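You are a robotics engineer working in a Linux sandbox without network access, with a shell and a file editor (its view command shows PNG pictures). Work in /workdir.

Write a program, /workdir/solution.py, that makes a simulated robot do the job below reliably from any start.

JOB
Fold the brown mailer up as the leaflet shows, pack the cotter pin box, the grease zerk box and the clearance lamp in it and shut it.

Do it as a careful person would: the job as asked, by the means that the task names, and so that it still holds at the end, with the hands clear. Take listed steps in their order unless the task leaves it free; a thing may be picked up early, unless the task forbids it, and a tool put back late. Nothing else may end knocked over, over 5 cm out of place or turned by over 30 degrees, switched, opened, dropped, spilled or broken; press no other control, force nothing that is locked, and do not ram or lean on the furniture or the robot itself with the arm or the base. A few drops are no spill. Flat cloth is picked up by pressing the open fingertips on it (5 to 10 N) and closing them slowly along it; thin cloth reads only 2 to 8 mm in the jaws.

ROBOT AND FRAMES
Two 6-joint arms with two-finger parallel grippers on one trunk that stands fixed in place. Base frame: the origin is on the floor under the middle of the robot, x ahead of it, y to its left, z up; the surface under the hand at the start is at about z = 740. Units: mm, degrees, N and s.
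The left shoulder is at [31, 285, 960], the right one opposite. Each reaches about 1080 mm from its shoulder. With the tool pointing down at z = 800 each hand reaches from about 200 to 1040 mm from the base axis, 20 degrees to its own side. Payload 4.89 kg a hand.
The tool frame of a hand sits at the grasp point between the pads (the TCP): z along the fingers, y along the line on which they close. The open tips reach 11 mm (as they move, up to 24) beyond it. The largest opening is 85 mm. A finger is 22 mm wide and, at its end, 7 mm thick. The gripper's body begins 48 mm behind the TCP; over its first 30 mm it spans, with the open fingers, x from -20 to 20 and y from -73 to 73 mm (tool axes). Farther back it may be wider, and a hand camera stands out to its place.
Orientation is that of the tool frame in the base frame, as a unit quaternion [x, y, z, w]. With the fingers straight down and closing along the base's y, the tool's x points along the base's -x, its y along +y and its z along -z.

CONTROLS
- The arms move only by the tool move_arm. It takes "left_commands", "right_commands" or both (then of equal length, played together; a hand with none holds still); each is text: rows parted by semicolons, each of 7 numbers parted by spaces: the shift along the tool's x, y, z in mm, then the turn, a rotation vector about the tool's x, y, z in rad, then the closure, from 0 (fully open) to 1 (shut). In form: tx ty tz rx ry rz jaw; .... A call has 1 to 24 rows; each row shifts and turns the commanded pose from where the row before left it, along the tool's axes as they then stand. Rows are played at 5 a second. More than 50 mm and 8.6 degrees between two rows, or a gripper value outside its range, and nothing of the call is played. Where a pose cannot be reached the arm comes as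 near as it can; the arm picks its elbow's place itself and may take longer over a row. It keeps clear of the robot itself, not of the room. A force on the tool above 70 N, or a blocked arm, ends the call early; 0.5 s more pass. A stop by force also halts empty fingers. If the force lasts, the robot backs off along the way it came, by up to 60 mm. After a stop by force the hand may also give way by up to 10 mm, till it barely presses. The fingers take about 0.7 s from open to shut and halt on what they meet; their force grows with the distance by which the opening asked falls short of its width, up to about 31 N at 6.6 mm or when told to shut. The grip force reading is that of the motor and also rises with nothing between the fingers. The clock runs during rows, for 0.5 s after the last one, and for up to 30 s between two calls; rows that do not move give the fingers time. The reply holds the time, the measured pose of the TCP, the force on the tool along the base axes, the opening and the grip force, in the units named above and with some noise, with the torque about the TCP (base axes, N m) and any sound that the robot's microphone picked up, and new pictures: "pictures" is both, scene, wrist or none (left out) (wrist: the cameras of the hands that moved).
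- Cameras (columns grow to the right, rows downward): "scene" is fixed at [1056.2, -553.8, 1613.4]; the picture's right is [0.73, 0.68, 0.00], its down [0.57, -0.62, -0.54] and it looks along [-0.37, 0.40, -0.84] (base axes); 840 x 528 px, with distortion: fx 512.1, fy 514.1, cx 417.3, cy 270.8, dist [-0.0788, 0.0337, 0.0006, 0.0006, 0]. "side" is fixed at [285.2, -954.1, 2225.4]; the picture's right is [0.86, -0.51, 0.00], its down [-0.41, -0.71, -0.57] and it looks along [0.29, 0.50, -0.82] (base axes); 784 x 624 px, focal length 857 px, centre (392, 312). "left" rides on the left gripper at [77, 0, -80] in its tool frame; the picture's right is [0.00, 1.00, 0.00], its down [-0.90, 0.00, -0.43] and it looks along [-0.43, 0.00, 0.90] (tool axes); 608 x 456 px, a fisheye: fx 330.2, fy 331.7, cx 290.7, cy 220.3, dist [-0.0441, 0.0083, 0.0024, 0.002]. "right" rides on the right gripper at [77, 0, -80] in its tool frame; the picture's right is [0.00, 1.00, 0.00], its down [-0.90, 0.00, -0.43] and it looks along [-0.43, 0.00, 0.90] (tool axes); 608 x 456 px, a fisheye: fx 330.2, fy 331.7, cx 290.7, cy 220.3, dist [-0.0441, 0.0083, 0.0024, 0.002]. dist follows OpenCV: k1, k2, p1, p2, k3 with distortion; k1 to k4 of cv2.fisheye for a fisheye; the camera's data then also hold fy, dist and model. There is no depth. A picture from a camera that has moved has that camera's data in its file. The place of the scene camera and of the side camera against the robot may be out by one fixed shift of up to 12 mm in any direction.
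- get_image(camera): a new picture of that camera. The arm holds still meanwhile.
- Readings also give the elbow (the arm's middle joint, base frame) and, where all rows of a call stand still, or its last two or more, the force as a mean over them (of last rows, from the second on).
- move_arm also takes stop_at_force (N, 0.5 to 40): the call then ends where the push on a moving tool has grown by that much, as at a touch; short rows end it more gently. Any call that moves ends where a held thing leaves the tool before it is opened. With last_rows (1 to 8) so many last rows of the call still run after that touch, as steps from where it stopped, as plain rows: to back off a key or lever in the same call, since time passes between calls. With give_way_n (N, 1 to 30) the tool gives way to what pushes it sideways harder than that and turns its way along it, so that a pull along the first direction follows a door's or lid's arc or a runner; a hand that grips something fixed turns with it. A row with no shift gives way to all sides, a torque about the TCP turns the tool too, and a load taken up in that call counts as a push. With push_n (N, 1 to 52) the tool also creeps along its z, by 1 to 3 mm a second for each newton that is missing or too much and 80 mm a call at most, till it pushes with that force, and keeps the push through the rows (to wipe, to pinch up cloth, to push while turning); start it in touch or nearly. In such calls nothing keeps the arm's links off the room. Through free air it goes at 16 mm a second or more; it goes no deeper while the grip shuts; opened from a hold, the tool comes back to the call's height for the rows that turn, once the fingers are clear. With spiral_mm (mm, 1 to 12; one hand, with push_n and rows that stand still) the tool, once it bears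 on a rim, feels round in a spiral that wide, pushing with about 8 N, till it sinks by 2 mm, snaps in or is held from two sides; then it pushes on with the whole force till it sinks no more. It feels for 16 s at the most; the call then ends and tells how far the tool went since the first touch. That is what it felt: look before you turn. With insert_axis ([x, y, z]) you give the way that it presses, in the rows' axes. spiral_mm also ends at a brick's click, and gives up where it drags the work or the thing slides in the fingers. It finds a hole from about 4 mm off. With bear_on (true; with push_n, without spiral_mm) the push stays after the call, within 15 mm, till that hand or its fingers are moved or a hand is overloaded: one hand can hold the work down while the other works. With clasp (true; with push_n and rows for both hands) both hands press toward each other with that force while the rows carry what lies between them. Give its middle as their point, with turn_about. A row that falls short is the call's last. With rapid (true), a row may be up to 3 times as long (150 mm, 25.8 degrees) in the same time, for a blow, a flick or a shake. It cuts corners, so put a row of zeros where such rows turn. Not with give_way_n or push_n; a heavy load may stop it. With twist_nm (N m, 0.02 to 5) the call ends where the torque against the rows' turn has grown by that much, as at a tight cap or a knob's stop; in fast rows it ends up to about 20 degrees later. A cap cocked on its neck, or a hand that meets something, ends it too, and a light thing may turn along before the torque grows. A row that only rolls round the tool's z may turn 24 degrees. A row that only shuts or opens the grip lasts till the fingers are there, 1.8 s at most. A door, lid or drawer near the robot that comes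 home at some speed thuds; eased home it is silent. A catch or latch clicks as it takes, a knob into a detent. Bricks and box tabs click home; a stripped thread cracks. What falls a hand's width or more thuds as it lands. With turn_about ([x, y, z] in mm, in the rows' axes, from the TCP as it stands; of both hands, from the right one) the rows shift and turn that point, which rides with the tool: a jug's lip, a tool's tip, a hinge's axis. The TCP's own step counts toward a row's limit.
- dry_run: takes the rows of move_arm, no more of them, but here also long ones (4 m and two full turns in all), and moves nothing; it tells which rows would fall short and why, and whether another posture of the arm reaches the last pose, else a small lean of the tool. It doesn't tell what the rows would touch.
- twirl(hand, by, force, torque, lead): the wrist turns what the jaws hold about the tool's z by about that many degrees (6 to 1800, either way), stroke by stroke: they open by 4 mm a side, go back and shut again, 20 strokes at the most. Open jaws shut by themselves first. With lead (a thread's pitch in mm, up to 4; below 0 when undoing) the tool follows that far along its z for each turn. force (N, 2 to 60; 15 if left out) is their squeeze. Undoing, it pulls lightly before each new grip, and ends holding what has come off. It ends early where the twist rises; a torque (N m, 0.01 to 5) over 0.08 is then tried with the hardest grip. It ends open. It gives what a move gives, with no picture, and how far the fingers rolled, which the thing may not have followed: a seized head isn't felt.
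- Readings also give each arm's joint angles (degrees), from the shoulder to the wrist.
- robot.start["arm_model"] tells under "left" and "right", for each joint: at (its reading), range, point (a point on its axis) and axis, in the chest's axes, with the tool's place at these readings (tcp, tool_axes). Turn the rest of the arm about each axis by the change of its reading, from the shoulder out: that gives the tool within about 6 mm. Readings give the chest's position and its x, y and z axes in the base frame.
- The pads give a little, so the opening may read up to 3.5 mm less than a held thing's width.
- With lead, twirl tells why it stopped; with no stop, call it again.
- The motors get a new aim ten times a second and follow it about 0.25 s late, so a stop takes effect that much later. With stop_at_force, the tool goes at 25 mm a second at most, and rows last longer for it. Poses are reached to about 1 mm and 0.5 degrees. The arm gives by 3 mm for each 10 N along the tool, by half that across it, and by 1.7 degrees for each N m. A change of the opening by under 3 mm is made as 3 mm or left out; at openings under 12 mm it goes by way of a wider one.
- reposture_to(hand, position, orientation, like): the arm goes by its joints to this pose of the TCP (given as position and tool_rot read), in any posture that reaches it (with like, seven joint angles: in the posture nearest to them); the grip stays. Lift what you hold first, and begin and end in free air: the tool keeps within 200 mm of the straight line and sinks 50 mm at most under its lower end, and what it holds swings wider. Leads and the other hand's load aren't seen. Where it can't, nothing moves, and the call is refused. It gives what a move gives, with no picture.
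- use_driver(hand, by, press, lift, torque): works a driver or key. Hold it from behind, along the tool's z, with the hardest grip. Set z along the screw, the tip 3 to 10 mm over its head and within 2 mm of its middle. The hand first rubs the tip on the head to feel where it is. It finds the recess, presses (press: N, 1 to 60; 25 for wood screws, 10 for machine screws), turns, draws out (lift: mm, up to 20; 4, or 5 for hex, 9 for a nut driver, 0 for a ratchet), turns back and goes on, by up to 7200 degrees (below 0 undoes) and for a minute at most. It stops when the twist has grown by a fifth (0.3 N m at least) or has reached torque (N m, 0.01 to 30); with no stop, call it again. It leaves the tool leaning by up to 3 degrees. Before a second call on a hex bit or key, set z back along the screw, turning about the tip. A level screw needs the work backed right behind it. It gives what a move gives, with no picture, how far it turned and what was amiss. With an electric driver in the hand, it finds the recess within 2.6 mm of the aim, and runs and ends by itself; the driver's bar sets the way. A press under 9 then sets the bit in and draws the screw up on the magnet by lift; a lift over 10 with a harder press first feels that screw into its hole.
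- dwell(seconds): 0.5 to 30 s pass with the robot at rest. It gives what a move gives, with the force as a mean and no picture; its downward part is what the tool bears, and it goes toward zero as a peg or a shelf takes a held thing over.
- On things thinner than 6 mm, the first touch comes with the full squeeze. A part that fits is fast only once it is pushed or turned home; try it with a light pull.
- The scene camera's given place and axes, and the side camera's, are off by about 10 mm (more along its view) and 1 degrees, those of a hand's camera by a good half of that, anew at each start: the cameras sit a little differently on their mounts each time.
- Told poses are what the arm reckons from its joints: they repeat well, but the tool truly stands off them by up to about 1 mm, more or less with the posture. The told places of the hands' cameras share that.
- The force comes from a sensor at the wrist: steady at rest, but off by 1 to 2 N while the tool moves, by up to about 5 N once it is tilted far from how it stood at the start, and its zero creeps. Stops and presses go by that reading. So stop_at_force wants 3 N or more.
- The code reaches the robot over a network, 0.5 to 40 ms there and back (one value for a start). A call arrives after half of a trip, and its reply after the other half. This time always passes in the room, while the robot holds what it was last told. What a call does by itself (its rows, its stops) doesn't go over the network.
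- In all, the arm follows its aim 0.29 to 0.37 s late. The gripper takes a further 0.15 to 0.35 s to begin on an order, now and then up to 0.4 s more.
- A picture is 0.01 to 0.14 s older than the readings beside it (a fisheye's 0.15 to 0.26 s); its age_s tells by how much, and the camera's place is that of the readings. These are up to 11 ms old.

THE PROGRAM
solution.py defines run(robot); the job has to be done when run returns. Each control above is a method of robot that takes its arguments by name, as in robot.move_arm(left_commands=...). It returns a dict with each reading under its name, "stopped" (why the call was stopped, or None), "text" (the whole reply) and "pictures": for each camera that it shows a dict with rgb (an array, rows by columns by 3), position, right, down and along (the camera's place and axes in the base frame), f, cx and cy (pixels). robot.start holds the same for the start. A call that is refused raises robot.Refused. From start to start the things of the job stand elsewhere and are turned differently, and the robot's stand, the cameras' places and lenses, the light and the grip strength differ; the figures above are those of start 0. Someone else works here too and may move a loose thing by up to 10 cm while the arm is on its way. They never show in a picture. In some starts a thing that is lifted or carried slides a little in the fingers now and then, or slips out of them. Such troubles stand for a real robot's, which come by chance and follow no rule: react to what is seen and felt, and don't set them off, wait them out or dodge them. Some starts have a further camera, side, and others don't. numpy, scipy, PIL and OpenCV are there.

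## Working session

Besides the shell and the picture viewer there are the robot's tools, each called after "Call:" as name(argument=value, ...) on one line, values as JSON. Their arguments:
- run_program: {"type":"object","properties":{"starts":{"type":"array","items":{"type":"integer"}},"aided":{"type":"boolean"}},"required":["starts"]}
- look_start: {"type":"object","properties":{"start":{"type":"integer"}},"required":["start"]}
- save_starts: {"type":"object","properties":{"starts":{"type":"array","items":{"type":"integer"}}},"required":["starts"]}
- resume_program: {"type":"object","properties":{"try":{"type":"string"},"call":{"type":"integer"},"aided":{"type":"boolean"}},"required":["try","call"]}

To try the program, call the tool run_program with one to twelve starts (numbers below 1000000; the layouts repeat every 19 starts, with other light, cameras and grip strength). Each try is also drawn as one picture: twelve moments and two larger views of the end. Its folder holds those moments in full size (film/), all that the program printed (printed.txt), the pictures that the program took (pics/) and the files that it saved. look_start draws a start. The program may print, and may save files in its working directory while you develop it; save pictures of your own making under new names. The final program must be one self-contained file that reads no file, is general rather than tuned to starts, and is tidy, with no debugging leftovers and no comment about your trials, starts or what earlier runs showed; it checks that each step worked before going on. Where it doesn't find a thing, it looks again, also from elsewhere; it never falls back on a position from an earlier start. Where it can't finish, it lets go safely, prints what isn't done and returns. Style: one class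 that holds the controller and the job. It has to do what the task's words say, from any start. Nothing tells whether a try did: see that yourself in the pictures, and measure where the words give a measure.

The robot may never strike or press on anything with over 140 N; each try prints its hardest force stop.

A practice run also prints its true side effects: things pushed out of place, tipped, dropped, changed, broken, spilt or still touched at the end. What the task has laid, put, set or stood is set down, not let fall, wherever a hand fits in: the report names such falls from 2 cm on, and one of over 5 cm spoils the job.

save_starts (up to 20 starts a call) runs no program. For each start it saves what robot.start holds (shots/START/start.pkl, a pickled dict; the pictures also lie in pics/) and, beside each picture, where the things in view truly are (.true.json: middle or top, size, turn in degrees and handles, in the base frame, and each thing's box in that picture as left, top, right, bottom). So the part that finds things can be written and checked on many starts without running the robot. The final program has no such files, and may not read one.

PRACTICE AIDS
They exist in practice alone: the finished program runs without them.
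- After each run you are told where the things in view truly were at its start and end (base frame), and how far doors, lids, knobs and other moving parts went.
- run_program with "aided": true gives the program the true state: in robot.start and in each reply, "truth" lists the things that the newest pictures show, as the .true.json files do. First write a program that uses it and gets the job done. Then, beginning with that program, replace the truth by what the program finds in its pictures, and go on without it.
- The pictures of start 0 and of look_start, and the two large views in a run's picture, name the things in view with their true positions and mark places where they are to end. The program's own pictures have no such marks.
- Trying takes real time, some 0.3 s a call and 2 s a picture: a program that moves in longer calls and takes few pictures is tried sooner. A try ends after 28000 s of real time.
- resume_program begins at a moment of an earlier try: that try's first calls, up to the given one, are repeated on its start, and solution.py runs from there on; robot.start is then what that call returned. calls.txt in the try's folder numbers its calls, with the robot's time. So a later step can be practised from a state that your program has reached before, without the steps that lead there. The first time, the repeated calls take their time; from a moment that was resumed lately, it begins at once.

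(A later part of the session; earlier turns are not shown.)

```bash
cd /workdir; ls; wc -l src/*.py; cat mk.sh
```

```text
__pycache__
dev
ex.sh
geo.py
last.sh
mk.sh
pics
runs
shots
solution.py
src
start0
v
  224 src/a_geo.py
  270 src/b_vis.py
  427 src/c_job.py
  542 src/d_fold.py
 1463 total
#!/bin/bash
# usage: mk.sh [last step] [state.pkl] ; V=0 for quiet
cd /workdir; cat src/*.py dev/tail.py > solution.py
python3 - "$@" <<'P'
import sys,base64,pickle,os
a=sys.argv[1:]; st=open(a[1],'rb').read() if len(a)>1 else b''
open('solution.py','a').write('VERBOSE=%s; LAST=%s; STATE=%r\n'%(os.environ.get('V','1'),a[0] if a else 99,base64.b64encode(st).decode()))
if st: print('resume at call',pickle.loads(st)['n'])
P
python3 -m py_compile solution.py
```

```bash
cd /workdir; cat src/a_geo.py src/b_vis.py
```

```text
"""Fold a roll-end mailer from its flat blank, pack three small things in it and shut it.

Mailer frame: origin on the table under the middle of the mailer's floor, u to the robot's
right, v toward the lid, w up. A side s is +1 (right) or -1 (left) and names a hand, too.
"""
import re

import cv2
import numpy as np
from scipy.spatial.transform import Rotation

A = np.array
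ramp = np.interp
RIGHT, LEFT = 1, -1
HAND = {RIGHT: 'right', LEFT: 'left'}
TABLE = 740.0
CARD = 3.0
UP = A([0., 0., 1.])
HOME = np.diag([-1., 1., -1.])      # tool pointing down, its camera toward the robot
CAMERA = A([77., 0., -80.])         # hand camera in the tool frame
SHUT_TIP = A([(sx * x, sy * y, z) for x, y, z in ((9, 6, 0), (11, 7, -4), (10, 12, -6))
              for sx in (1, -1) for sy in (1, -1)], float)

REACH = 811                         # shoulder to first wrist joint
SETBACK = 83                        # table's edge to the mailer's middle; the front wall juts out
MIDDLE = A([0., 65.])               # middle of the flat blank
DRAG_SPOTS = [(s * u, v) for s in HAND
              for u, v in ((215, 0), (140, 0), (60, -100), (118, 90), (110, 190), (50, 270))]

# Things to pack: length, width and height; the u of their place, and their tilt on the way in.
THINGS = {'cotter pin box': (75, 48, 17), 'grease zerk box': (70, 44, 17),
          'clearance lamp': (70, 30, 16)}
BERTHS = {'cotter pin box': (-52, -24), 'grease zerk box': (54, 24), 'clearance lamp': (2, 0)}

# Shutting the lid: angles of lid and tuck flap, and how far down the flap the finger bears.
CURL = A([(0, 50, 45), (3, 68, 45), (8, 80, 46), (15, 87, 48), (30, 92, 50), (42, 108, 51),
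          (48, 117, 51), (54, 118, 51), (60, 112, 44), (68, 103, 28), (76, 97, 10)], float)


def both_halves(half):
    return half + [(-u, v) for u, v in reversed(half)]


# Panels of the flat blank: parent, a point of the crease, its axis, outline.
PANELS = {
    'floor': (None, None, None, both_halves([(98.2, -56.5), (98.2, 56.5)])),
    'front': ('floor', (0, -56.5), (-1, 0, 0), both_halves([(94.8, -129.5), (94.8, -56.5)])),
    'back': ('floor', (0, 56.5), (1, 0, 0), both_halves([(94.8, 56.5), (94.8, 129.5)])),
    'lid': ('back', (0, 129.5), (1, 0, 0), both_halves([(86.8, 129.5), (86.8, 239)])),
    'flap': ('lid', (0, 239), (1, 0, 0),
             both_halves([(82, 239), (82, 284), (78, 296), (71, 302), (59, 305.3)])),
}
EAR = [(94.8, 58.5), (144, 59.5), (146.3, 66), (146.3, 110.6), (121.5, 125.3), (94.8, 127)]
SIDE_PANELS = {
    'front ear': ('front', 94.8, [(u, -v) for u, v in EAR]),
    'back ear': ('back', 94.8, EAR),
    'outer': ('floor', 98.2, [(98.2, -57), (171.3, -57), (171.3, 57), (98.2, 57)]),
    'rim': ('outer', 171.3, [(171.3, -53), (178.1, -53), (178.1, 53), (171.3, 53)]),
    'inner': ('rim', 178.1, [(178.1, -53), (248.5, -50), (250, -20), (250, 20), (248.5, 50),
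                             (178.1, 53)]),
    'wing': ('lid', 86.8, [(86.8, 130.5), (109, 138), (122, 147), (150, 178), (149.5, 208.5),
                           (86.8, 232)]),
}
PANELS.update({
    (name, s): ((parent, s) if parent in SIDE_PANELS else parent, (s * crease, 0), (0, -s, 0),
                [(s * u, v) for u, v in outline])
    for name, (parent, crease, outline) in SIDE_PANELS.items() for s in HAND})


def sin(deg):
    return np.sin(np.radians(deg))


def cos(deg):
    return np.cos(np.radians(deg))


def unit(v):
    return A(v, float) / np.linalg.norm(v)


def wrap(deg, period=360):
    return (deg + period / 2) % period - period / 2


def turn(axis, deg):
    return cv2.Rodrigues(unit(axis) * np.radians(deg))[0]


def panel_frame(name, folds):
    """Rotation and shift that take a panel from the flat blank to its folded place."""
    parent, point, axis, _ = PANELS[name]
    if parent is None:
        return np.eye(3), np.zeros(3)
    R, t = panel_frame(parent, folds)
    Q, p = turn(axis, folds.get(name, 0)), A([*point, CARD / 2])
    return R @ Q, t + R @ (p - Q @ p)


def outer_face(name, folds, u, v):
    """A point on a panel's printed face, and that face's normal."""
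    R, t = panel_frame(name, folds)
    return t + R @ A([u, v, 0.]), -R[:, 2]


def place(pose):
    """Rotation and origin of a frame that lies on the table at (x, y, yaw)."""
    return turn(UP, pose[2]), A([pose[0], pose[1], TABLE])


def mailer_solids(pose, folds):
    """Each panel as its lower and upper outline, in the base frame."""
    M, origin = place(pose)
    solids = []
    for name, (_, _, _, outline) in PANELS.items():
        R, t = panel_frame(name, folds)
        faces = A([[(u, v, w) for u, v in outline] for w in (0, CARD)])
        solids.append((faces @ R.T + t) @ M.T + origin)
    return solids


def block(pose, u, v, w=(0, 0), corner=0):
    """A prism with these ranges in the frame at pose, its corners cut back by corner."""
    outline = [(u[0] + corner, v[0]), (u[1] - corner, v[0]), (u[1], v[0] + corner),
               (u[1], v[1] - corner), (u[1] - corner, v[1]), (u[0] + corner, v[1]),
               (u[0], v[1] - corner), (u[0], v[0] + corner)]
    M, origin = place(pose)
    return A([[(*point, h) for point in outline[::1 if corner else 2]] for h in w]) @ M.T + origin


def thing_solid(name, pose, lift=0):
    """The coloured part of a thing at (x, y, yaw); at yaw 0 its length runs along x."""
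    length, width, height = THINGS[name]
    if name != 'clearance lamp':
        return block(pose, (-length / 2, length / 2), (-width / 2, width / 2), (lift, lift + height))
    arc = np.arange(-90, 91, 30)
    lens = []
    for straight, radius, w in ((20, 14, 5.5), (16, 12.5, height)):
        end = np.column_stack([straight + radius * cos(arc), radius * sin(arc), 0 * arc + lift + w])
        lens.append(np.vstack([end, end * (-1, -1, 1)]))
    M, origin = place(pose)
    return A(lens) @ M.T + origin


def moved(pose, point):
    """A point (u, v) of the frame at pose, as (x, y)."""
    return A(pose[:2]) + turn(UP, pose[2])[:2, :2] @ point


# A hand's pose is a tuple: position of the TCP, rotation of the tool, opening.

def tool(z, x):
    z = unit(z)
    x = unit(x - z * (z @ x))
    return np.column_stack([x, np.cross(z, x), z])


def leaning(du=0, dv=0, x=(0, -1, 0)):
    """A tool that points down, its body leaning by du degrees toward +u and dv toward +v."""
    return tool(-A([sin(du) / cos(du), sin(dv) / cos(dv), 1]), x)


def pointing(body):
    """A tool whose body lies this way from its tip, with the camera on top."""
    return tool(-A(body), UP)


def wrist(pitch, side, twist):
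    return Rotation.from_euler('YXZ', (pitch, side, twist), degrees=True).as_matrix() @ HOME


def wrist_angles(R):
    return Rotation.from_matrix(R @ HOME).as_euler('YXZ', degrees=True)


def finger_length(opening):
    """How far the fingertips reach beyond the TCP."""
    return np.sqrt(57.5 ** 2 - (opening / 2 - 5.7) ** 2) - 33.2


def tip(point, R, opening=0):
    """The pose that has the middle of the fingertips at a point."""
    return point - R[:, 2] * finger_length(opening), R, opening


def touch(point, normal, R, gap=0):
    """The pose in which the shut fingers rest against a face."""
    return tip(point + normal * (gap - (SHUT_TIP @ R.T @ normal).min()), R)


def shift(pose, *by):
    return pose[0] + by, pose[1], pose[2]


def backed(pose, mm):
    return shift(pose, *(-mm * pose[1][:, 2]))


def opened(pose, opening):
    return pose[0], pose[1], opening


def placed(frame, pose):
    """A pose given in the frame at (x, y, yaw), in the base frame."""
    M, origin = place(frame)
    return origin + M @ pose[0], M @ pose[1], pose[2]


def aimed(target, R, distance):
    """The pose from which the hand camera sees a point clear of the fingers."""
    return target - R @ (CAMERA + distance * A([-0.2, 0, 0.98])), R, 0


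def line(start, end, step=40, angle=8):
    """Poses from start (left out) to end; the wrist's three angles change evenly."""
    first, last = wrist_angles(start[1]), wrist_angles(end[1])
    count = max(1, int(np.ceil(np.linalg.norm(end[0] - start[0]) / step)))
    while True:
        part = np.linspace(0, 1, count + 1)[:, None]
        turns = Rotation.from_euler('YXZ', first + part * (last - first), degrees=True)
        if np.degrees((turns[:-1].inv() * turns[1:]).magnitude()).max() <= angle:
            points = start[0] + part * (end[0] - start[0])
            return [(p, Q @ HOME, end[2]) for p, Q in zip(points[1:], turns[1:].as_matrix())]
        count += 1


def project(shot, points, fix=None):
    """Pixels of base frame points; fix corrects the camera's mount (mm, degrees)."""
    fix = shot['fix'] if fix is None else fix
    axes = shot['axes'] @ cv2.Rodrigues(np.radians(fix[3:]))[0]
    q = (points - shot['position'] - shot['axes'] @ fix[:3]) @ axes
    r = np.hypot(q[..., 0], q[..., 1]) + 1e-9
    t = np.arctan2(r, q[..., 2])
    k = shot['dist']
    g = t * (1 + t ** 2 * (k[0] + t ** 2 * (k[1] + t ** 2 * (k[2] + t ** 2 * k[3])))) / r
    return q[..., :2] * g[..., None] * shot['focal'] + shot['centre']


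def sample(image, pixels, outside=0):
    flat = pixels.reshape(-1, pixels.shape[-2], 2).astype(np.float32)
    out = cv2.remap(image, flat, None, cv2.INTER_LINEAR, borderValue=[outside] * 4)
    return out.reshape(pixels.shape[:-1] + image.shape[2:])


def table_grid(xs, ys, height=0):
    x, y = np.meshgrid(xs, ys, indexing='ij')
    return np.stack([x, y, np.full(x.shape, TABLE + height)], -1)


def make_shot(picture):
    """A hand camera's picture, with its colours as log red/green and log blue/green."""
    rgb = cv2.GaussianBlur(picture['rgb'].astype(np.float32), (0, 0), 0.8)
    log = np.log(rgb + 6)
    return {'position': A(picture['position'], float), 'dist': picture['dist'],
            'axes': np.column_stack([picture[k] for k in ('right', 'down', 'along')]),
            'focal': A([picture['f'], picture['fy']]), 'centre': A([picture['cx'], picture['cy']]),
            'hue': log[..., [0, 2]] - log[..., 1:2], 'light': rgb.max(-1), 'fix': np.zeros(6)}


def table_colour(shot):
    """Hue and brightness of the table: the cooler part of what lies before the robot."""
    pixels = project(shot, table_grid(np.arange(600, 880, 5.), np.arange(-500, 500, 5.)))
    hue, light = sample(shot['hue'], pixels).reshape(-1, 2), sample(shot['light'], pixels).ravel()
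    lit = light > 0.5 * np.median(light[light > 0])
    warmth = hue[:, 0] - hue[:, 1]
    low, high = np.percentile(warmth[lit], (12, 40))
    bare = lit & (warmth >= low) & (warmth <= high)
    return np.median(hue[bare], 0), np.median(light[bare])


def tint(shot, hue, light):
    """Add maps of what each pixel may be, judged against the table's colour."""
    red, blue = np.moveaxis(shot['hue'] - hue, -1, 0)
    shot['warm'] = np.minimum(red - blue, 1)
    strength = {'cotter pin box': np.minimum(blue, blue - red),
                'grease zerk box': np.minimum(-red, -1.5 * blue),
                'clearance lamp': (np.minimum(red - blue, 2.2 * red) - 0.65) / 1.5}
    _, glare = cv2.connectedComponents((shot['light'] > max(1.25 * light, 235)).astype(np.uint8))
    on_lens = np.setdiff1d(glare[strength['clearance lamp'] > 0.1], 0)
    strength['clearance lamp'][np.isin(glare, on_lens)] = 0.3
    seen = shot['light'] > 0.4 * light
    for name in THINGS:
        shot[name] = np.clip(strength[name], 0, 0.3)
        seen |= (shot[name] > 0.2) & (shot['light'] > 0.25 * light)
    rows, cols = np.indices(seen.shape)
    seen &= np.hypot(rows - shot['centre'][1], cols - shot['centre'][0]) < 345
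    seen = cv2.erode(seen.astype(np.uint8), np.ones((3, 3))) > 0
    card = (red > 0.07) & (blue < -0.07) & (red - blue > 0.27) & (red - blue < 1.1)
    for key, mask in (('seen', seen), ('card', card), ('bare', np.hypot(red, blue) < 0.09)):
        shot[key] = (mask & seen).astype(np.float32)


def rim_points(solids, counts):
    """Points along the outlines of prisms; counts gives their number for each side."""
    out = []
    for solid, count in zip(solids, counts):
        side = np.repeat(np.arange(len(count)), count)
        part = np.concatenate([(np.arange(n) + 0.5) / n for n in count])[:, None]
        way = np.roll(solid, -1, 1) - solid
        out.append((solid[:, side] + part * way[:, side]).reshape(-1, 3))
    return np.vstack(out)


def silhouette(shot, solids, zoom=3):
    """Mask of the picture that the prisms cover, zoom times finer than the picture."""
    mask = np.zeros(A(shot['seen'].shape) * zoom, np.uint8)
    part = np.arange(8)[:, None] / 8
    for solid in solids:
        ring = solid[:, :, None] + part * (np.roll(solid, -1, 1) - solid)[:, :, None]
        low, top = np.round(((project(shot, ring.reshape(2, -1, 3)) + 0.5) * zoom - 0.5) * 16)
        walls = np.stack([low, np.roll(low, -1, 0), np.roll(top, -1, 0), top], 1)
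        for polygon in (low, top, *walls):
            cv2.fillPoly(mask, [polygon.astype(np.int32)], 1, shift=4)
    return mask


def find_edges(shot, solids, counts, reach, key):
    """Match the prisms' silhouette with steps in the map shot[key], up to reach pixels off.

    Returns which rim points were matched, their normals, the matches and how many were tried.
    """
    points = rim_points(solids, counts)
    pixels = project(shot, points)
    ahead = rim_points([s + 0.01 * (np.roll(s, -1, 1) - s) for s in solids], counts)
    along = project(shot, ahead) - pixels
    normal = along[:, ::-1] * (1, -1) / (np.linalg.norm(along, axis=1, keepdims=True) + 1e-9)
    mask = silhouette(shot, solids).astype(np.float32)

    def covered(offset):
        return sample(mask, (pixels + offset * normal + 0.5) * 3 - 0.5) > 0.5
    normal = normal * np.where(covered(1), -1, 1)[:, None]
    which = np.flatnonzero(covered(-1) & covered(-3) & ~covered(0.7) & ~covered(2) & ~covered(4))
    if len(which) == 0:
        return which, normal[which], pixels[which], 0
    steps = np.arange(-reach - 2, reach + 2.01, 0.5)
    lines = pixels[which, None] + steps[:, None] * normal[which, None]
    seen = sample(shot['seen'] if key == 'warm' else np.ones_like(shot['seen']), lines) > 0.99
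    value = sample(shot[key], lines)
    drop = (value[:, :-4] - value[:, 4:]) * (seen[:, :-4] & seen[:, 4:])
    best = np.argmax((drop * (1 - 0.4 * np.abs(steps[2:-2]) / (reach + 1)))[:, 2:-2], 1) + 2
    near = np.take_along_axis(drop, best[:, None] + np.arange(-2, 3), 1)
    weight = np.maximum(near - 0.5 * near[:, 2:3], 0) + 1e-9
    offset = steps[2:-2][best] + weight @ np.arange(-1, 1.1, 0.5) / weight.sum(1)
    good = near[:, 2] > 0.06
    tried = np.sum(good | seen[:, np.abs(steps) <= 3].all(1))
    which = which[good]
    return which, normal[which], pixels[which] + offset[good, None] * normal[which], tried


def fit_outline(shots, model, start, spread, key='warm', reaches=(14, 8, 4, 3, 2), mounts=(),
                slack=1.5):
    """Fit the numbers of model(numbers), which gives prisms, to its outline in the shots.

    spread tells how far each number may be off. The mounts of the hands named in mounts are
    fitted, too. Returns the numbers, their doubt, and the share of the outline that matches.
    """
    n = len(start)
    prior = np.concatenate([start, [0], np.zeros(6 * len(mounts))])
    spread = np.concatenate([spread, [1], np.tile([5, 5, 5, 0.7, 0.7, 0.7], len(mounts))])
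    x = prior.copy()
    counts = [np.ceil(np.linalg.norm(np.roll(s[0], -1, 0) - s[0], axis=1) / 4).astype(int)
              for s in model(start)]

    def misses(x, matches):
        points = rim_points(model(x[:n]), counts)
        fixes = {s: x[n + 1 + 6 * i:n + 7 + 6 * i] for i, s in enumerate(mounts)}
        return np.concatenate([
            ((project(shot, points[which], fixes.get(shot['side'])) - found) * normal).sum(1)
            + x[n] for shot, (which, normal, found, _) in zip(shots, matches)])
    for reach in reaches:
        matches = [find_edges(shot, model(x[:n]), counts, reach, key) for shot in shots]
        miss = misses(x, matches)
        slope = np.column_stack([misses(x + 0.1 * e, matches) - miss for e in np.eye(len(x))]) * 10
        step = np.zeros(len(x))
        for scale in (reach / 2, reach / 4, reach / 4):
            weight = 0.25 / (1 + ((miss + slope @ step) / scale) ** 2) ** 2
            stiffness = slope.T * weight @ slope + np.diag(spread ** -2.0)
            step = np.linalg.solve(stiffness, (prior - x) / spread ** 2 - slope.T @ (weight * miss))
        x += step
        for shot in shots:
            if shot['side'] in mounts:
                at = n + 1 + 6 * mounts.index(shot['side'])
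                shot['fix'][:] = x[at:at + 6]
    tried = sum(match[3] for match in matches)
    share = np.sum(np.abs(miss + slope @ step) < slack) / max(tried, 20)
    return x[:n], np.sqrt(np.diag(np.linalg.inv(stiffness)))[:n], share


MAP_STEP = 4.0
MAP_X, MAP_Y = np.arange(250, 1250, MAP_STEP), np.arange(-800, 800, MAP_STEP)


def table_map(shots, key, height=0):
    """Share of the shots that show key at each place of the table; -1 where none sees it."""
    grid = table_grid(MAP_X, MAP_Y, height)
    pixels = [project(shot, grid) for shot in shots]
    seen = sum(sample(shot['seen'], p) for shot, p in zip(shots, pixels))
    hits = sum(sample(shot[key], p) for shot, p in zip(shots, pixels))
    return np.where(seen > 0.5, hits / np.maximum(seen, 0.5), -1).astype(np.float32)


def footprint(solids, corner=(MAP_X[0], MAP_Y[0]), shape=(len(MAP_X), len(MAP_Y))):
    mask = np.zeros(shape, np.uint8)
    for solid in solids:
        cells = ((solid.reshape(-1, 3)[:, :2] - corner) / MAP_STEP)[:, ::-1]
        cv2.fillConvexPoly(mask, cv2.convexHull(np.round(cells * 16).astype(np.int32)), 1, shift=4)
    return mask


def grow(mask, mm):
    return cv2.distanceTransform((mask == 0).astype(np.uint8), cv2.DIST_L2, 5) * MAP_STEP <= mm


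def largest_blob(mask):
    _, labels, stats, _ = cv2.connectedComponentsWithStats(mask.astype(np.uint8))
    return labels == 1 + np.argmax(stats[1:, 4]) if len(stats) > 1 else labels < 0


def search_mailer(shots, folds, centres, yaws):
    """Of the poses with these centres and yaws, the one whose panels best cover card."""
    points = np.vstack([solid[1] for solid in mailer_solids((0, 0, 0), folds)])
    fields = []
    for shot in shots:
        away = cv2.distanceTransform((shot['card'] == 0).astype(np.uint8), cv2.DIST_L2, 3)
        fields.append(np.minimum(away, np.where(shot['seen'] > 0, 25, 8)).astype(np.float32))
    shifts = np.column_stack([centres, np.zeros(len(centres))])[:, None]
    cost = A([sum(sample(field, project(shot, points @ turn(UP, yaw).T + shifts), 8).mean(1)
                  for shot, field in zip(shots, fields)) for yaw in yaws])
    i, j = np.unravel_index(np.argmin(cost), cost.shape)
    return A([*centres[j], yaws[i]])


def scan_fold(shots, pose, folds, name):
    """The angle of one panel at which the mailer's shape best covers card."""
    def agreement(angle):
        solids = mailer_solids(pose, {**folds, name: angle})
        return sum(np.sum(silhouette(shot, solids, 1) * (2 * shot['card'] - shot['seen']))
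                   for shot in shots) - 6 * abs(angle - folds.get(name, 0))
    return max([folds.get(name, 0), *range(-10, 111, 10)], key=agreement)


def around(centre, radius, step):
    """A square grid of places round (x, y)."""
    steps = np.arange(-radius, radius + 1, step)
    return table_grid(centre[0] + steps, centre[1] + steps)[..., :2].reshape(-1, 2)


def find_table_edge(shots, y):
    """The x of the table's near edge, from the step in colour to both sides of y; or None."""
    xs = np.arange(400, 700.)
    ys = y + np.concatenate([np.arange(-420, -160, 5), np.arange(160, 420, 5)])
    steps = []
    for shot in shots:
        pixels = project(shot, table_grid(xs, ys))
        colour = sample(np.dstack([shot['hue'], 0.5 * np.log(shot['light'] + 6)]), pixels, np.nan)
        steps.append(np.linalg.norm(colour[6:] - colour[:-6], axis=-1))
    steps = np.ma.masked_invalid(np.hstack(steps))
    step = np.ma.median(steps, 1).filled(0) * (steps.count(1) > 30)
    if step.max() < 0.03:
        return None
    near = np.abs(xs[3:-3] - xs[3 + np.argmax(step)]) < 9
    return np.average(xs[3:-3], weights=near * np.maximum(step - step.max() / 2, 0))


def find_thing(shots, name, centre, radius, lift=0):
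    """(x, y, yaw) of a thing that lies within radius of centre, or None."""
    length, width, height = THINGS[name]
    steps = np.arange(-radius, radius, 2.)
    grid = table_grid(centre[0] + steps, centre[1] + steps, lift + height - 5)
    pixels = [project(shot, grid) for shot in shots]
    colour, ground, seen = (
        sum(sample(pick(shot), p) for shot, p in zip(shots, pixels)) for pick in (
            lambda shot: shot['seen'] * (shot[name] > 0.1),
            lambda shot: shot['bare'] + shot['card'], lambda shot: shot['seen']))
    mask = cv2.morphologyEx((colour > 0.4 * np.maximum(seen, 1)).astype(np.uint8),
                            cv2.MORPH_CLOSE, np.ones((15, 15)))
    count, labels, stats, _ = cv2.connectedComponentsWithStats(mask)
    best = (0.35, None)
    for label in range(1, count):
        if not 0.25 < 4 * stats[label, 4] / (length * width) < 3:
            continue
        blob = (labels == label).astype(np.uint8)
        ring = cv2.dilate(blob, np.ones((25, 25))) > cv2.dilate(blob, np.ones((13, 13)))
        if not lift and ground[ring].sum() < 0.4 * seen[ring].sum():
            continue
        middle, _, yaw = cv2.minAreaRect(grid[blob > 0][:, :2].astype(np.float32))
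        zoom = max(1, 330 / np.linalg.norm(shots[0]['position'] - (*middle, TABLE + lift)))
        for start in ((*middle, yaw), (*middle, yaw + 90)):
            pose, _, share = fit_outline(shots, lambda x: [thing_solid(name, x, lift)], A(start),
                                         (10, 10, 15), name, np.ceil(zoom * A([10, 6, 4, 3])),
                                         slack=2.2 * zoom)
            if share > best[0]:
                best = (share, A([*pose[:2], wrap(pose[2], 180)]))
    return best[1]
```

```bash
cd /workdir; cat src/c_job.py
```

```text
class MailerJob:
    """Drives the two arms and takes the mailer through the steps of its leaflet."""

    def __init__(self, robot):
        self.robot = robot
        self.reply = robot.start
        self.aim = {}                                   # each hand's commanded pose
        self.mount = {s: np.zeros(6) for s in HAND}     # error of each hand camera's mount
        self.colour = {}                                # the table as each camera sees it
        self.edge = self.leaflet = None                 # x of the table's edge, of the leaflet
        self.pose = self.goal = None                    # the mailer's x, y and yaw
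        self.folds = {}                                 # each panel's angle
        self.things = {}                                # each thing's x, y and yaw
        self.carrier = None                             # the hand that holds a thing
        self.clicked = False                            # whether tabs were heard to go home
        for s in HAND:
            self.sync(s, self.read(s, 'grip_width'))

    # Motion

    def read(self, s, what):
        return self.reply[f'{HAND[s]}_{what}']

    def measured(self, s):
        return A(self.read(s, 'position')), Rotation.from_quat(self.read(s, 'tool_rot')).as_matrix()

    def sync(self, s, opening=None):
        self.aim[s] = (*self.measured(s), self.aim[s][2] if opening is None else opening)

    def here(self, s):
        """A hand's commanded pose in the mailer frame."""
        M, origin = place(self.pose)
        return M.T @ (self.aim[s][0] - origin), M.T @ self.aim[s][1], self.aim[s][2]

    def reaches(self, s, pose):
        model = self.robot.start['arm_model'][HAND[s]]
        shoulder = A(self.robot.start['chest position']) + model['point'][0]
        arm = pose[0] - 242 * pose[1][:, 2] - shoulder
        heading = np.arctan2(arm[1], arm[0]) - s * np.arcsin(134 / max(np.hypot(*arm[:2]), 134))
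        across = A([-np.sin(heading), np.cos(heading), 0])
        arm += 100 * unit(np.cross(across, pose[1][:, 2])) - s * 134 * across
        return np.linalg.norm(arm) < REACH

    def rows(self, s, path):
        text = []
        for (p, R, _), (q, Q, opening) in zip([self.aim[s]] + path, path):
            row = (*R.T @ (q - p), *Rotation.from_matrix(R.T @ Q).as_rotvec(),
                   np.clip(1 - opening / 85, 0, 1))
            text.append(' '.join(f'{number:.5f}' for number in row))
        return '; '.join(text)

    def play(self, paths, **options):
        """Play each hand's list of poses. Returns whether the call ended early."""
        for s, path in paths.items():
            if not all(self.reaches(s, pose) for pose in path):
                raise RuntimeError(f'a place is out of reach of the {HAND[s]} hand')
        restarts = 0
        while any(paths.values()):
            paths = {s: line(self.aim[s], path[0], 48, 8.4) + path[1:] for s, path in paths.items()}
            count = max(map(len, paths.values()))
            paths = {s: path + path[-1:] * (count - len(path)) for s, path in paths.items()}
            self.reply = self.robot.move_arm(**options, **{
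                f'{HAND[s]}_commands': self.rows(s, path[:24]) for s, path in paths.items()})
            self.clicked |= bool(re.search('heard:.*click', self.reply['text']))
            stopped = self.reply['stopped']
            row = re.search(r'row (\d+)', stopped or '')
            done = int(row[1]) if row else min(count, 24)
            for s, path in paths.items():
                self.aim[s] = path[done - 1]
                position, R = self.measured(s)
                lost = (np.linalg.norm(position - self.aim[s][0]) > 30
                        or np.trace(R.T @ self.aim[s][1]) < 1 + 2 * cos(12))
                if stopped or lost or 'push_n' in options:
                    self.sync(s)
                if lost and not stopped:
                    raise RuntimeError(f'the {HAND[s]} arm does not follow its orders')
            if stopped and 'left the tool' in stopped and not self.carrier and restarts < 8:
                restarts += 1       # card that springs off a finger reads as a lost load
                done = min(done, count - 1)
            elif stopped and ('left the tool' in stopped or 'force on the tool changed' in stopped):
                return True
            elif stopped:
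                raise RuntimeError(f'the arm was {stopped}')
            paths = {s: path[done:] for s, path in paths.items()}
        return False

    def move(self, ways, step=40, **options):
        """Move hands through their lists of base frame poses, on straight lines."""
        return self.play({
            s: [pose for leg in zip([self.aim[s], *way], way) for pose in line(*leg, step)]
            for s, way in ways.items()}, **options)

    def go(self, s, *way, **options):
        """Move a hand through poses of the mailer frame."""
        return self.move({s: [placed(self.pose, pose) for pose in way]}, **options)

    def sweep(self, s, pose_at, start, end, step=6, rest=2):
        """Move a hand along a curve of poses of the mailer frame."""
        count = int(np.ceil(abs(end - start) / step))
        values = [*np.linspace(start, end, count + 1)[1:]] + [end] * rest
        self.play({s: [placed(self.pose, pose_at(value)) for value in values]})

    def grip(self, s, opening):
        self.play({s: [opened(self.aim[s], opening)] * 3})
        return self.read(s, 'grip_width')

    def wait(self, seconds):
        self.reply = self.robot.dwell(seconds=seconds)

    def hold_down(self, s, u, v, R, force):
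        """Press the blank on the table and keep pressing."""
        self.go(s, tip((u, v, 55), R), tip((u, v, 20), R))
        if not self.go(s, tip((u, v, -5), R), step=2, stop_at_force=6):
            raise RuntimeError('the finger finds nothing to hold down')
        self.play({s: [self.aim[s]] * 6}, push_n=force, bear_on=True,
                  insert_axis=list(-self.aim[s][1].T @ UP))

    def let_up(self, s):
        self.go(s, shift(self.here(s), 0, 0, 45), step=15)
        self.wait(0.5)
        self.sync(s)

    def park(self, *sides, frame=None, v=-45, low=False):
        """Bring hands, each beside the mailer, to where their cameras see all of it."""
        frame = self.pose if frame is None else frame
        u, w, lean = (230, 130, 55) if low else (215, 255, 25)
        self.move({s: [placed(frame, tip((s * u, v, w), leaning(s * lean, (v + 45) / 4)))]
                   for s in sides})

    # Seeing

    def look(self, *sides):
        self.wait(0.5)
        shots = []
        for s in sides:
            self.sync(s)
            shot = make_shot(self.robot.get_image(camera=HAND[s])['pictures'][HAND[s]])
            shot.update(side=s, fix=self.mount[s])
            if s not in self.colour:
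                self.colour[s] = table_colour(shot)
            tint(shot, *self.colour[s])
            shots.append(shot)
        return shots

    def overview(self, x=690, y=240):
        """Pictures of the whole table, from high up."""
        self.move({s: [shift(self.aim[s], 0, 0, max(TABLE + 300 - self.aim[s][0][2], 0)),
                       (A([x, -s * y, TABLE + 450]), wrist(5, 0, 0), 0)] for s in HAND})
        return self.look(*HAND)

    def fit_mailer(self, shots, free=(), mounts=(), rough=False):
        """Fit the mailer's pose and the angles of the free panels; tell whether it matches."""
        folds = dict(self.folds)
        for name in free:
            folds[name] = scan_fold(shots, self.pose, folds, name)

        def model(x):
            return mailer_solids(x, {**folds, **dict(zip(free, x[3:]))})
        start = A([*self.pose, *(folds[name] for name in free)])
        x, _, share = fit_outline(shots, model, start, [30, 30, 10] + [8] * len(free), 'warm',
                                  (22, 14, 8, 4, 3, 2)[0 if rough else 1:], mounts)
        if share > 0.5:
            self.pose = x[:3]
            self.folds.update(zip(free, x[3:]))
        return share > 0.5

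    def locate(self, shots, free=(), mounts=()):
        """Find the mailer where it was, near that, or (while it is flat) anywhere on the table."""
        before, searches = self.pose, []
        if before is not None:
            if self.fit_mailer(shots, free, mounts, rough=not self.folds):
                return True
            searches.append((before, before[2] + np.arange(-42, 43, 6)))
        grid = table_grid(MAP_X, MAP_Y)
        card = largest_blob((table_map(shots, 'card') > 0.5) & (grid[..., 0] > 500)
                            & (np.abs(grid[..., 1]) < 600))
        if card.any() and not self.folds:
            searches.append((grid[card].mean(0), np.arange(-270, 90, 6)))
        for centre, yaws in searches:
            self.pose = search_mailer(shots, self.folds, around(centre, 120, 12), yaws)
            if self.fit_mailer(shots, free, mounts, rough=True):
                return True
        self.pose = before
        return False

    def inspect(self, *sides, free=(), **where):
        """Look at the mailer with these hands, from a second place if need be."""
        self.park(*sides, **where)
        if self.locate(self.look(*sides), free):
            return
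        self.move({s: [shift(self.aim[s], -40, -s * 40, 90)] for s in sides})
        self.expect(self.locate(self.look(*sides), free), 'the mailer does not look as it should')

    @staticmethod
    def expect(holds, otherwise):
        if not holds:
            raise RuntimeError(otherwise)

    def persist(self, action, least):
        """Repeat an action, which ends with a look, till each panel shows its least angle."""
        for _ in range(3):
            action()
            short = [name for name, angle in least.items() if self.folds[name] < angle]
            if not short:
                return
        name = short[0] if isinstance(short[0], str) else f'{HAND[short[0][1]]} {short[0][0]}'
        raise RuntimeError(f'the {name} panel does not stay folded')

    def survey(self):
        """Find the blank, the table's edge and the things. Returns the map of free places."""
        for x, y in ((690, 240), (620, 330), (740, 170)):
            shots = self.overview(x, y)
            if not self.locate(shots, mounts=tuple(HAND)):
                continue
            self.edge = find_table_edge(shots, 0)
            self.things = {name: find_thing(shots, name, (750, 0), 720) for name in THINGS}
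            if self.edge and all(pose is not None for pose in self.things.values()):
                break
        else:
            raise RuntimeError('the blank, the table edge or a thing to pack is not in sight')
        solids = [thing_solid(*thing) for thing in self.things.items()]
        free = grow(footprint(solids + mailer_solids(self.pose, {})), 24)
        free = ~grow(~grow(free | (table_map(shots, 'bare') > 0.45), 8), 8)
        x, y = np.meshgrid(MAP_X, MAP_Y, indexing='ij')
        taken = grow(~grow(free, 12), 12) & (x > self.edge + 330) & (np.abs(y) < 330)
        self.leaflet = x[taken].min(initial=MAP_X[-1])
        return free

    def calibrate(self):
        """Find how the hand cameras truly sit, from views of the flat blank."""
        self.park(*HAND)
        shots = self.look(*HAND)
        target = A([*moved(self.pose, (0, 60)), TABLE])
        for s in HAND:
            self.go(-s, tip((-s * 340, -45, 270), leaning(-25 * s, 0)))
            for angles, distance in (((-8, 4 * s, 75 * s), 400), ((0, 18 * s, 0), 320),
                                     ((-10, -5 * s, -75 * s), 380)):
                self.move({s: [aimed(target, wrist(*angles), distance)]})
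                shots += self.look(s)
            self.park(s)
        if not self.locate(shots, mounts=tuple(HAND)):
            raise RuntimeError('the blank does not look as it should')
        self.edge = find_table_edge(shots, self.pose[1]) or self.edge

    # Picking and placing

    def grasp_pose(self, name, pose, lift=0, tilt=0):
        """The hand's pose on a thing: across its width, leaning clear of the upright lid.

        With tilt, the thing stands on one of its lower edges.
        """
        width = THINGS[name][1]
        p, R, _ = tip((0, 0, 7 if BERTHS[name][1] else 5), leaning(0, -12), width)
        Q, edge = turn((0, -1, 0), tilt), A([-np.sign(tilt) * width / 2, 0, 0])
        return placed((*pose[:2], pose[2] - 90), (edge + Q @ (p - edge) + lift * UP, Q @ R, width))

    def spot(self, s, name, radius, lift=0):
        """Look for a thing near its last place. Returns how far off it is, or None."""
        old = self.things[name]
        new = find_thing(self.look(s), name, old, radius, lift)
        if new is None:
            return None
        yaw = old[2] + wrap(new[2] - old[2], 180)
        self.things[name] = A([*new[:2], yaw if abs(yaw) < 115 else new[2]])
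        return np.linalg.norm(new[:2] - old[:2]) + 0.5 * abs(self.things[name][2] - old[2])

    def pick(self, s, name, lift=0):
        """Take a thing that lies lift above the table; follow it if it is moved meanwhile."""
        width = THINGS[name][1]

        def above(height):
            return opened(self.grasp_pose(name, self.things[name], lift + height), width + 26)
        for _ in range(8):
            self.move({s: [above(85)]})
            off = self.spot(s, name, 170, lift)
            if off is None:
                self.move({s: [shift(above(270), -60, 0, 0)]})
                if self.spot(s, name, 330, lift) is None:
                    break
            if off is None or off > 20:
                continue
            self.move({s: [above(45)]})
            if not self.move({s: [above(0)]}, step=5, stop_at_force=6):
                off = self.spot(s, name, 90, lift)
                if off is not None and off < 12:
                    self.move({s: [above(0)]})
                    held = self.grip(s, width - 4.5)
                    if abs(held - width + 2) < 3.5 and self.read(s, 'finger_force') > 4:
                        self.carrier = s
                        return
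                    self.grip(s, width + 26)
            self.move({s: [shift(self.aim[s], 0, 0, 60)]})
        raise RuntimeError(f'the {name} cannot be picked up')

    def carry(self, name, *way):
        """Move the held thing through base frame poses. Returns whether it is still held."""
        s = self.carrier
        slipped = self.move({s: [opened(pose, self.aim[s][2]) for pose in way]}, step=30)
        if slipped or self.read(s, 'finger_force') < 2.5:
            self.carrier = None
        return self.carrier is not None

    def lower(self, name, pose, lift=0, tilt=0):
        """Lower the held thing till it rests. Returns how far above lift that is."""
        s = self.carrier
        end = opened(self.grasp_pose(name, pose, lift - 3, tilt), self.aim[s][2])
        self.move({s: [end]}, step=2, stop_at_force=3)
        self.things[name] = A(pose, float)
        return self.aim[s][0][2] - end[0][2] - 3

    def release(self, name):
        s, self.carrier = self.carrier, None
        self.grip(s, THINGS[name][1] + (5 if BERTHS[name][1] else 2.5))
        self.move({s: [shift(self.aim[s], 0, 0, 30)]})

    # Laying the blank square at the table's edge

    def next_stop(self, pose, goal):
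        """Where one stroke is to take the blank: it turns only where it has room to."""
        middle, end = moved(pose, MIDDLE), moved(goal, MIDDLE)
        angle = wrap(goal[2] - pose[2])
        if abs(angle) > 25:
            end[0] = np.clip(self.leaflet - 295, end[0] - 40, end[0])
            angle = 0 if middle[0] - end[0] > 25 else np.clip(angle, -36, 36)
        way = end - middle
        way *= min(1, 170 / (np.linalg.norm(way) + 1e-9))
        yaw = pose[2] + angle
        return A([*moved((*middle + way, yaw), -MIDDLE), yaw])

    def between(self, start, end, part):
        """The blank's pose part of the way through a stroke."""
        middle = (1 - part) * moved(start, MIDDLE) + part * moved(end, MIDDLE)
        yaw = start[2] + part * (end[2] - start[2])
        return A([*moved((*middle, yaw), -MIDDLE), yaw])

    def room_needed(self, goal):
        """Map of where the blank sweeps on its way to goal, and where the hands will work."""
        poses = [self.pose]
        for _ in range(8):
            end = self.next_stop(poses[-1], goal)
            poses += [self.between(poses[-1], end, part) for part in (0.25, 0.5, 0.75, 1)]
        lanes = [block(goal, (-305, 305), (-45, -5)), block(goal, (0, 160), (160, 290)),
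                 block(goal, (-255, 255), (-20, 160), corner=50)]
        return grow(footprint([solid for pose in poses for solid in mailer_solids(pose, {})]
                              + lanes), 14)

    def in_the_way(self, room):
        return [name for name, pose in self.things.items()
                if (room & (footprint([thing_solid(name, pose)]) > 0)).any()]

    def make_room(self):
        """Choose where to fold the mailer, and put things that lie in the way aside."""
        free = self.survey()
        goals = [A([self.edge + SETBACK, y, -90]) for y in range(-70, 51, 20)]
        goal = min(goals, key=lambda goal: abs(goal[1] - self.pose[1])
                   + 300 * len(self.in_the_way(self.room_needed(goal))))
        for _ in range(4):
            goal[0] = self.edge + SETBACK
            room = self.room_needed(goal)
            names = self.in_the_way(room)
            if not names:
                return goal
            for name in names:
                self.put_aside(name, free & ~room, RIGHT if self.things[name][1] < goal[1] else LEFT)
            free = self.survey()
        raise RuntimeError('there is no room to fold the mailer')

    def put_aside(self, name, free, s):
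        others = [thing_solid(*thing) for thing in self.things.items() if thing[0] != name]
        places = table_grid(MAP_X, MAP_Y)[~grow(~free | grow(footprint(others), 25), 58)][:, :2]
        places = places[(places[:, 0] < 850) & (-s * places[:, 1] > 150)]
        if len(places) == 0:
            raise RuntimeError(f'there is no place to put the {name} aside')
        pose = (*places[np.argmin(np.linalg.norm(places - self.things[name][:2], axis=1))], 0)
        self.move({-s: [(A([600, s * 330, TABLE + 400]), HOME, 0)]})
        self.pick(s, name)
        if self.carry(name, shift(self.aim[s], 0, 0, 19), self.grasp_pose(name, pose, 19)):
            self.lower(name, pose)
            self.release(name)
        self.move({s: [shift(self.aim[s], 0, 0, 100)]})

    def drag(self, end):
        """Slide the blank to a pose with a finger of each hand pressed on it."""
        middles = moved(end, MIDDLE) - moved(self.pose, MIDDLE)
        angle = end[2] - self.pose[2]
        count = int(max(np.linalg.norm(middles) / 18, abs(angle) / 3.5, 4))
        poses = [self.between(self.pose, end, part) for part in np.linspace(0, 1.1, count + 1)]
        tracks = [A([moved(pose, spot) for pose in poses]) for spot in DRAG_SPOTS]
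        tracks = [track for track in tracks if track[:, 0].min() > self.edge + 25]
        pairs = [(right, left) for right in tracks for left in tracks
                 if (left[:, 1] - right[:, 1]).min() > 170 and max(*left[:, 0], *right[:, 0]) < 920
                 and right[:, 1].max() < 120 and left[:, 1].min() > -120]
        if not pairs:
            raise RuntimeError('the fingers find no two places to slide the blank by')
        pair = max(pairs, key=lambda pair: np.linalg.norm(pair[0][0] - pair[1][0]) - np.linalg.norm(
            (pair[0][0] + pair[1][0]) / 2 - moved(self.pose, MIDDLE)))
        twists = [turn(UP, pose[2] - self.pose[2] - angle / 2) @ HOME for pose in poses]
        paths = {s: [tip(A([*point, TABLE + CARD - 3]), R) for point, R in zip(track, twists)]
                 for s, track in zip((RIGHT, LEFT), pair)}
        self.move({s: [shift(path[0], 0, 0, 60), shift(path[0], 0, 0, 10)]
                   for s, path in paths.items()})
        self.play({s: line(self.aim[s], path[0], 3.5) + path + path[-1:]
                   for s, path in paths.items()})
        self.move({s: [shift(self.aim[s], 0, 0, 50)] for s in HAND})

    def slide_to(self, goal):
        for _ in range(16):
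            off = np.abs([*(self.pose - goal)[:2], wrap(self.pose[2] - goal[2])])
            if (off < (6, 25, 2.5)).all():
                self.pose[2] = wrap(self.pose[2])
                return
            end = self.next_stop(self.pose, goal)
            way = moved(end, MIDDLE) - moved(self.pose, MIDDLE)
            end[:2] += 2.5 * way / max(np.linalg.norm(way), 5)      # the fingers flex
            self.drag(end)
            self.pose = end
            self.inspect(*HAND, frame=goal)
        raise RuntimeError('the blank does not slide into place')

    def lay_out(self):
        """Bring the blank square to the robot, its front wall jutting over the table's edge."""
        self.goal = self.make_room()
        self.slide_to(self.goal)
        self.calibrate()
        self.goal[0] = self.edge + SETBACK
```

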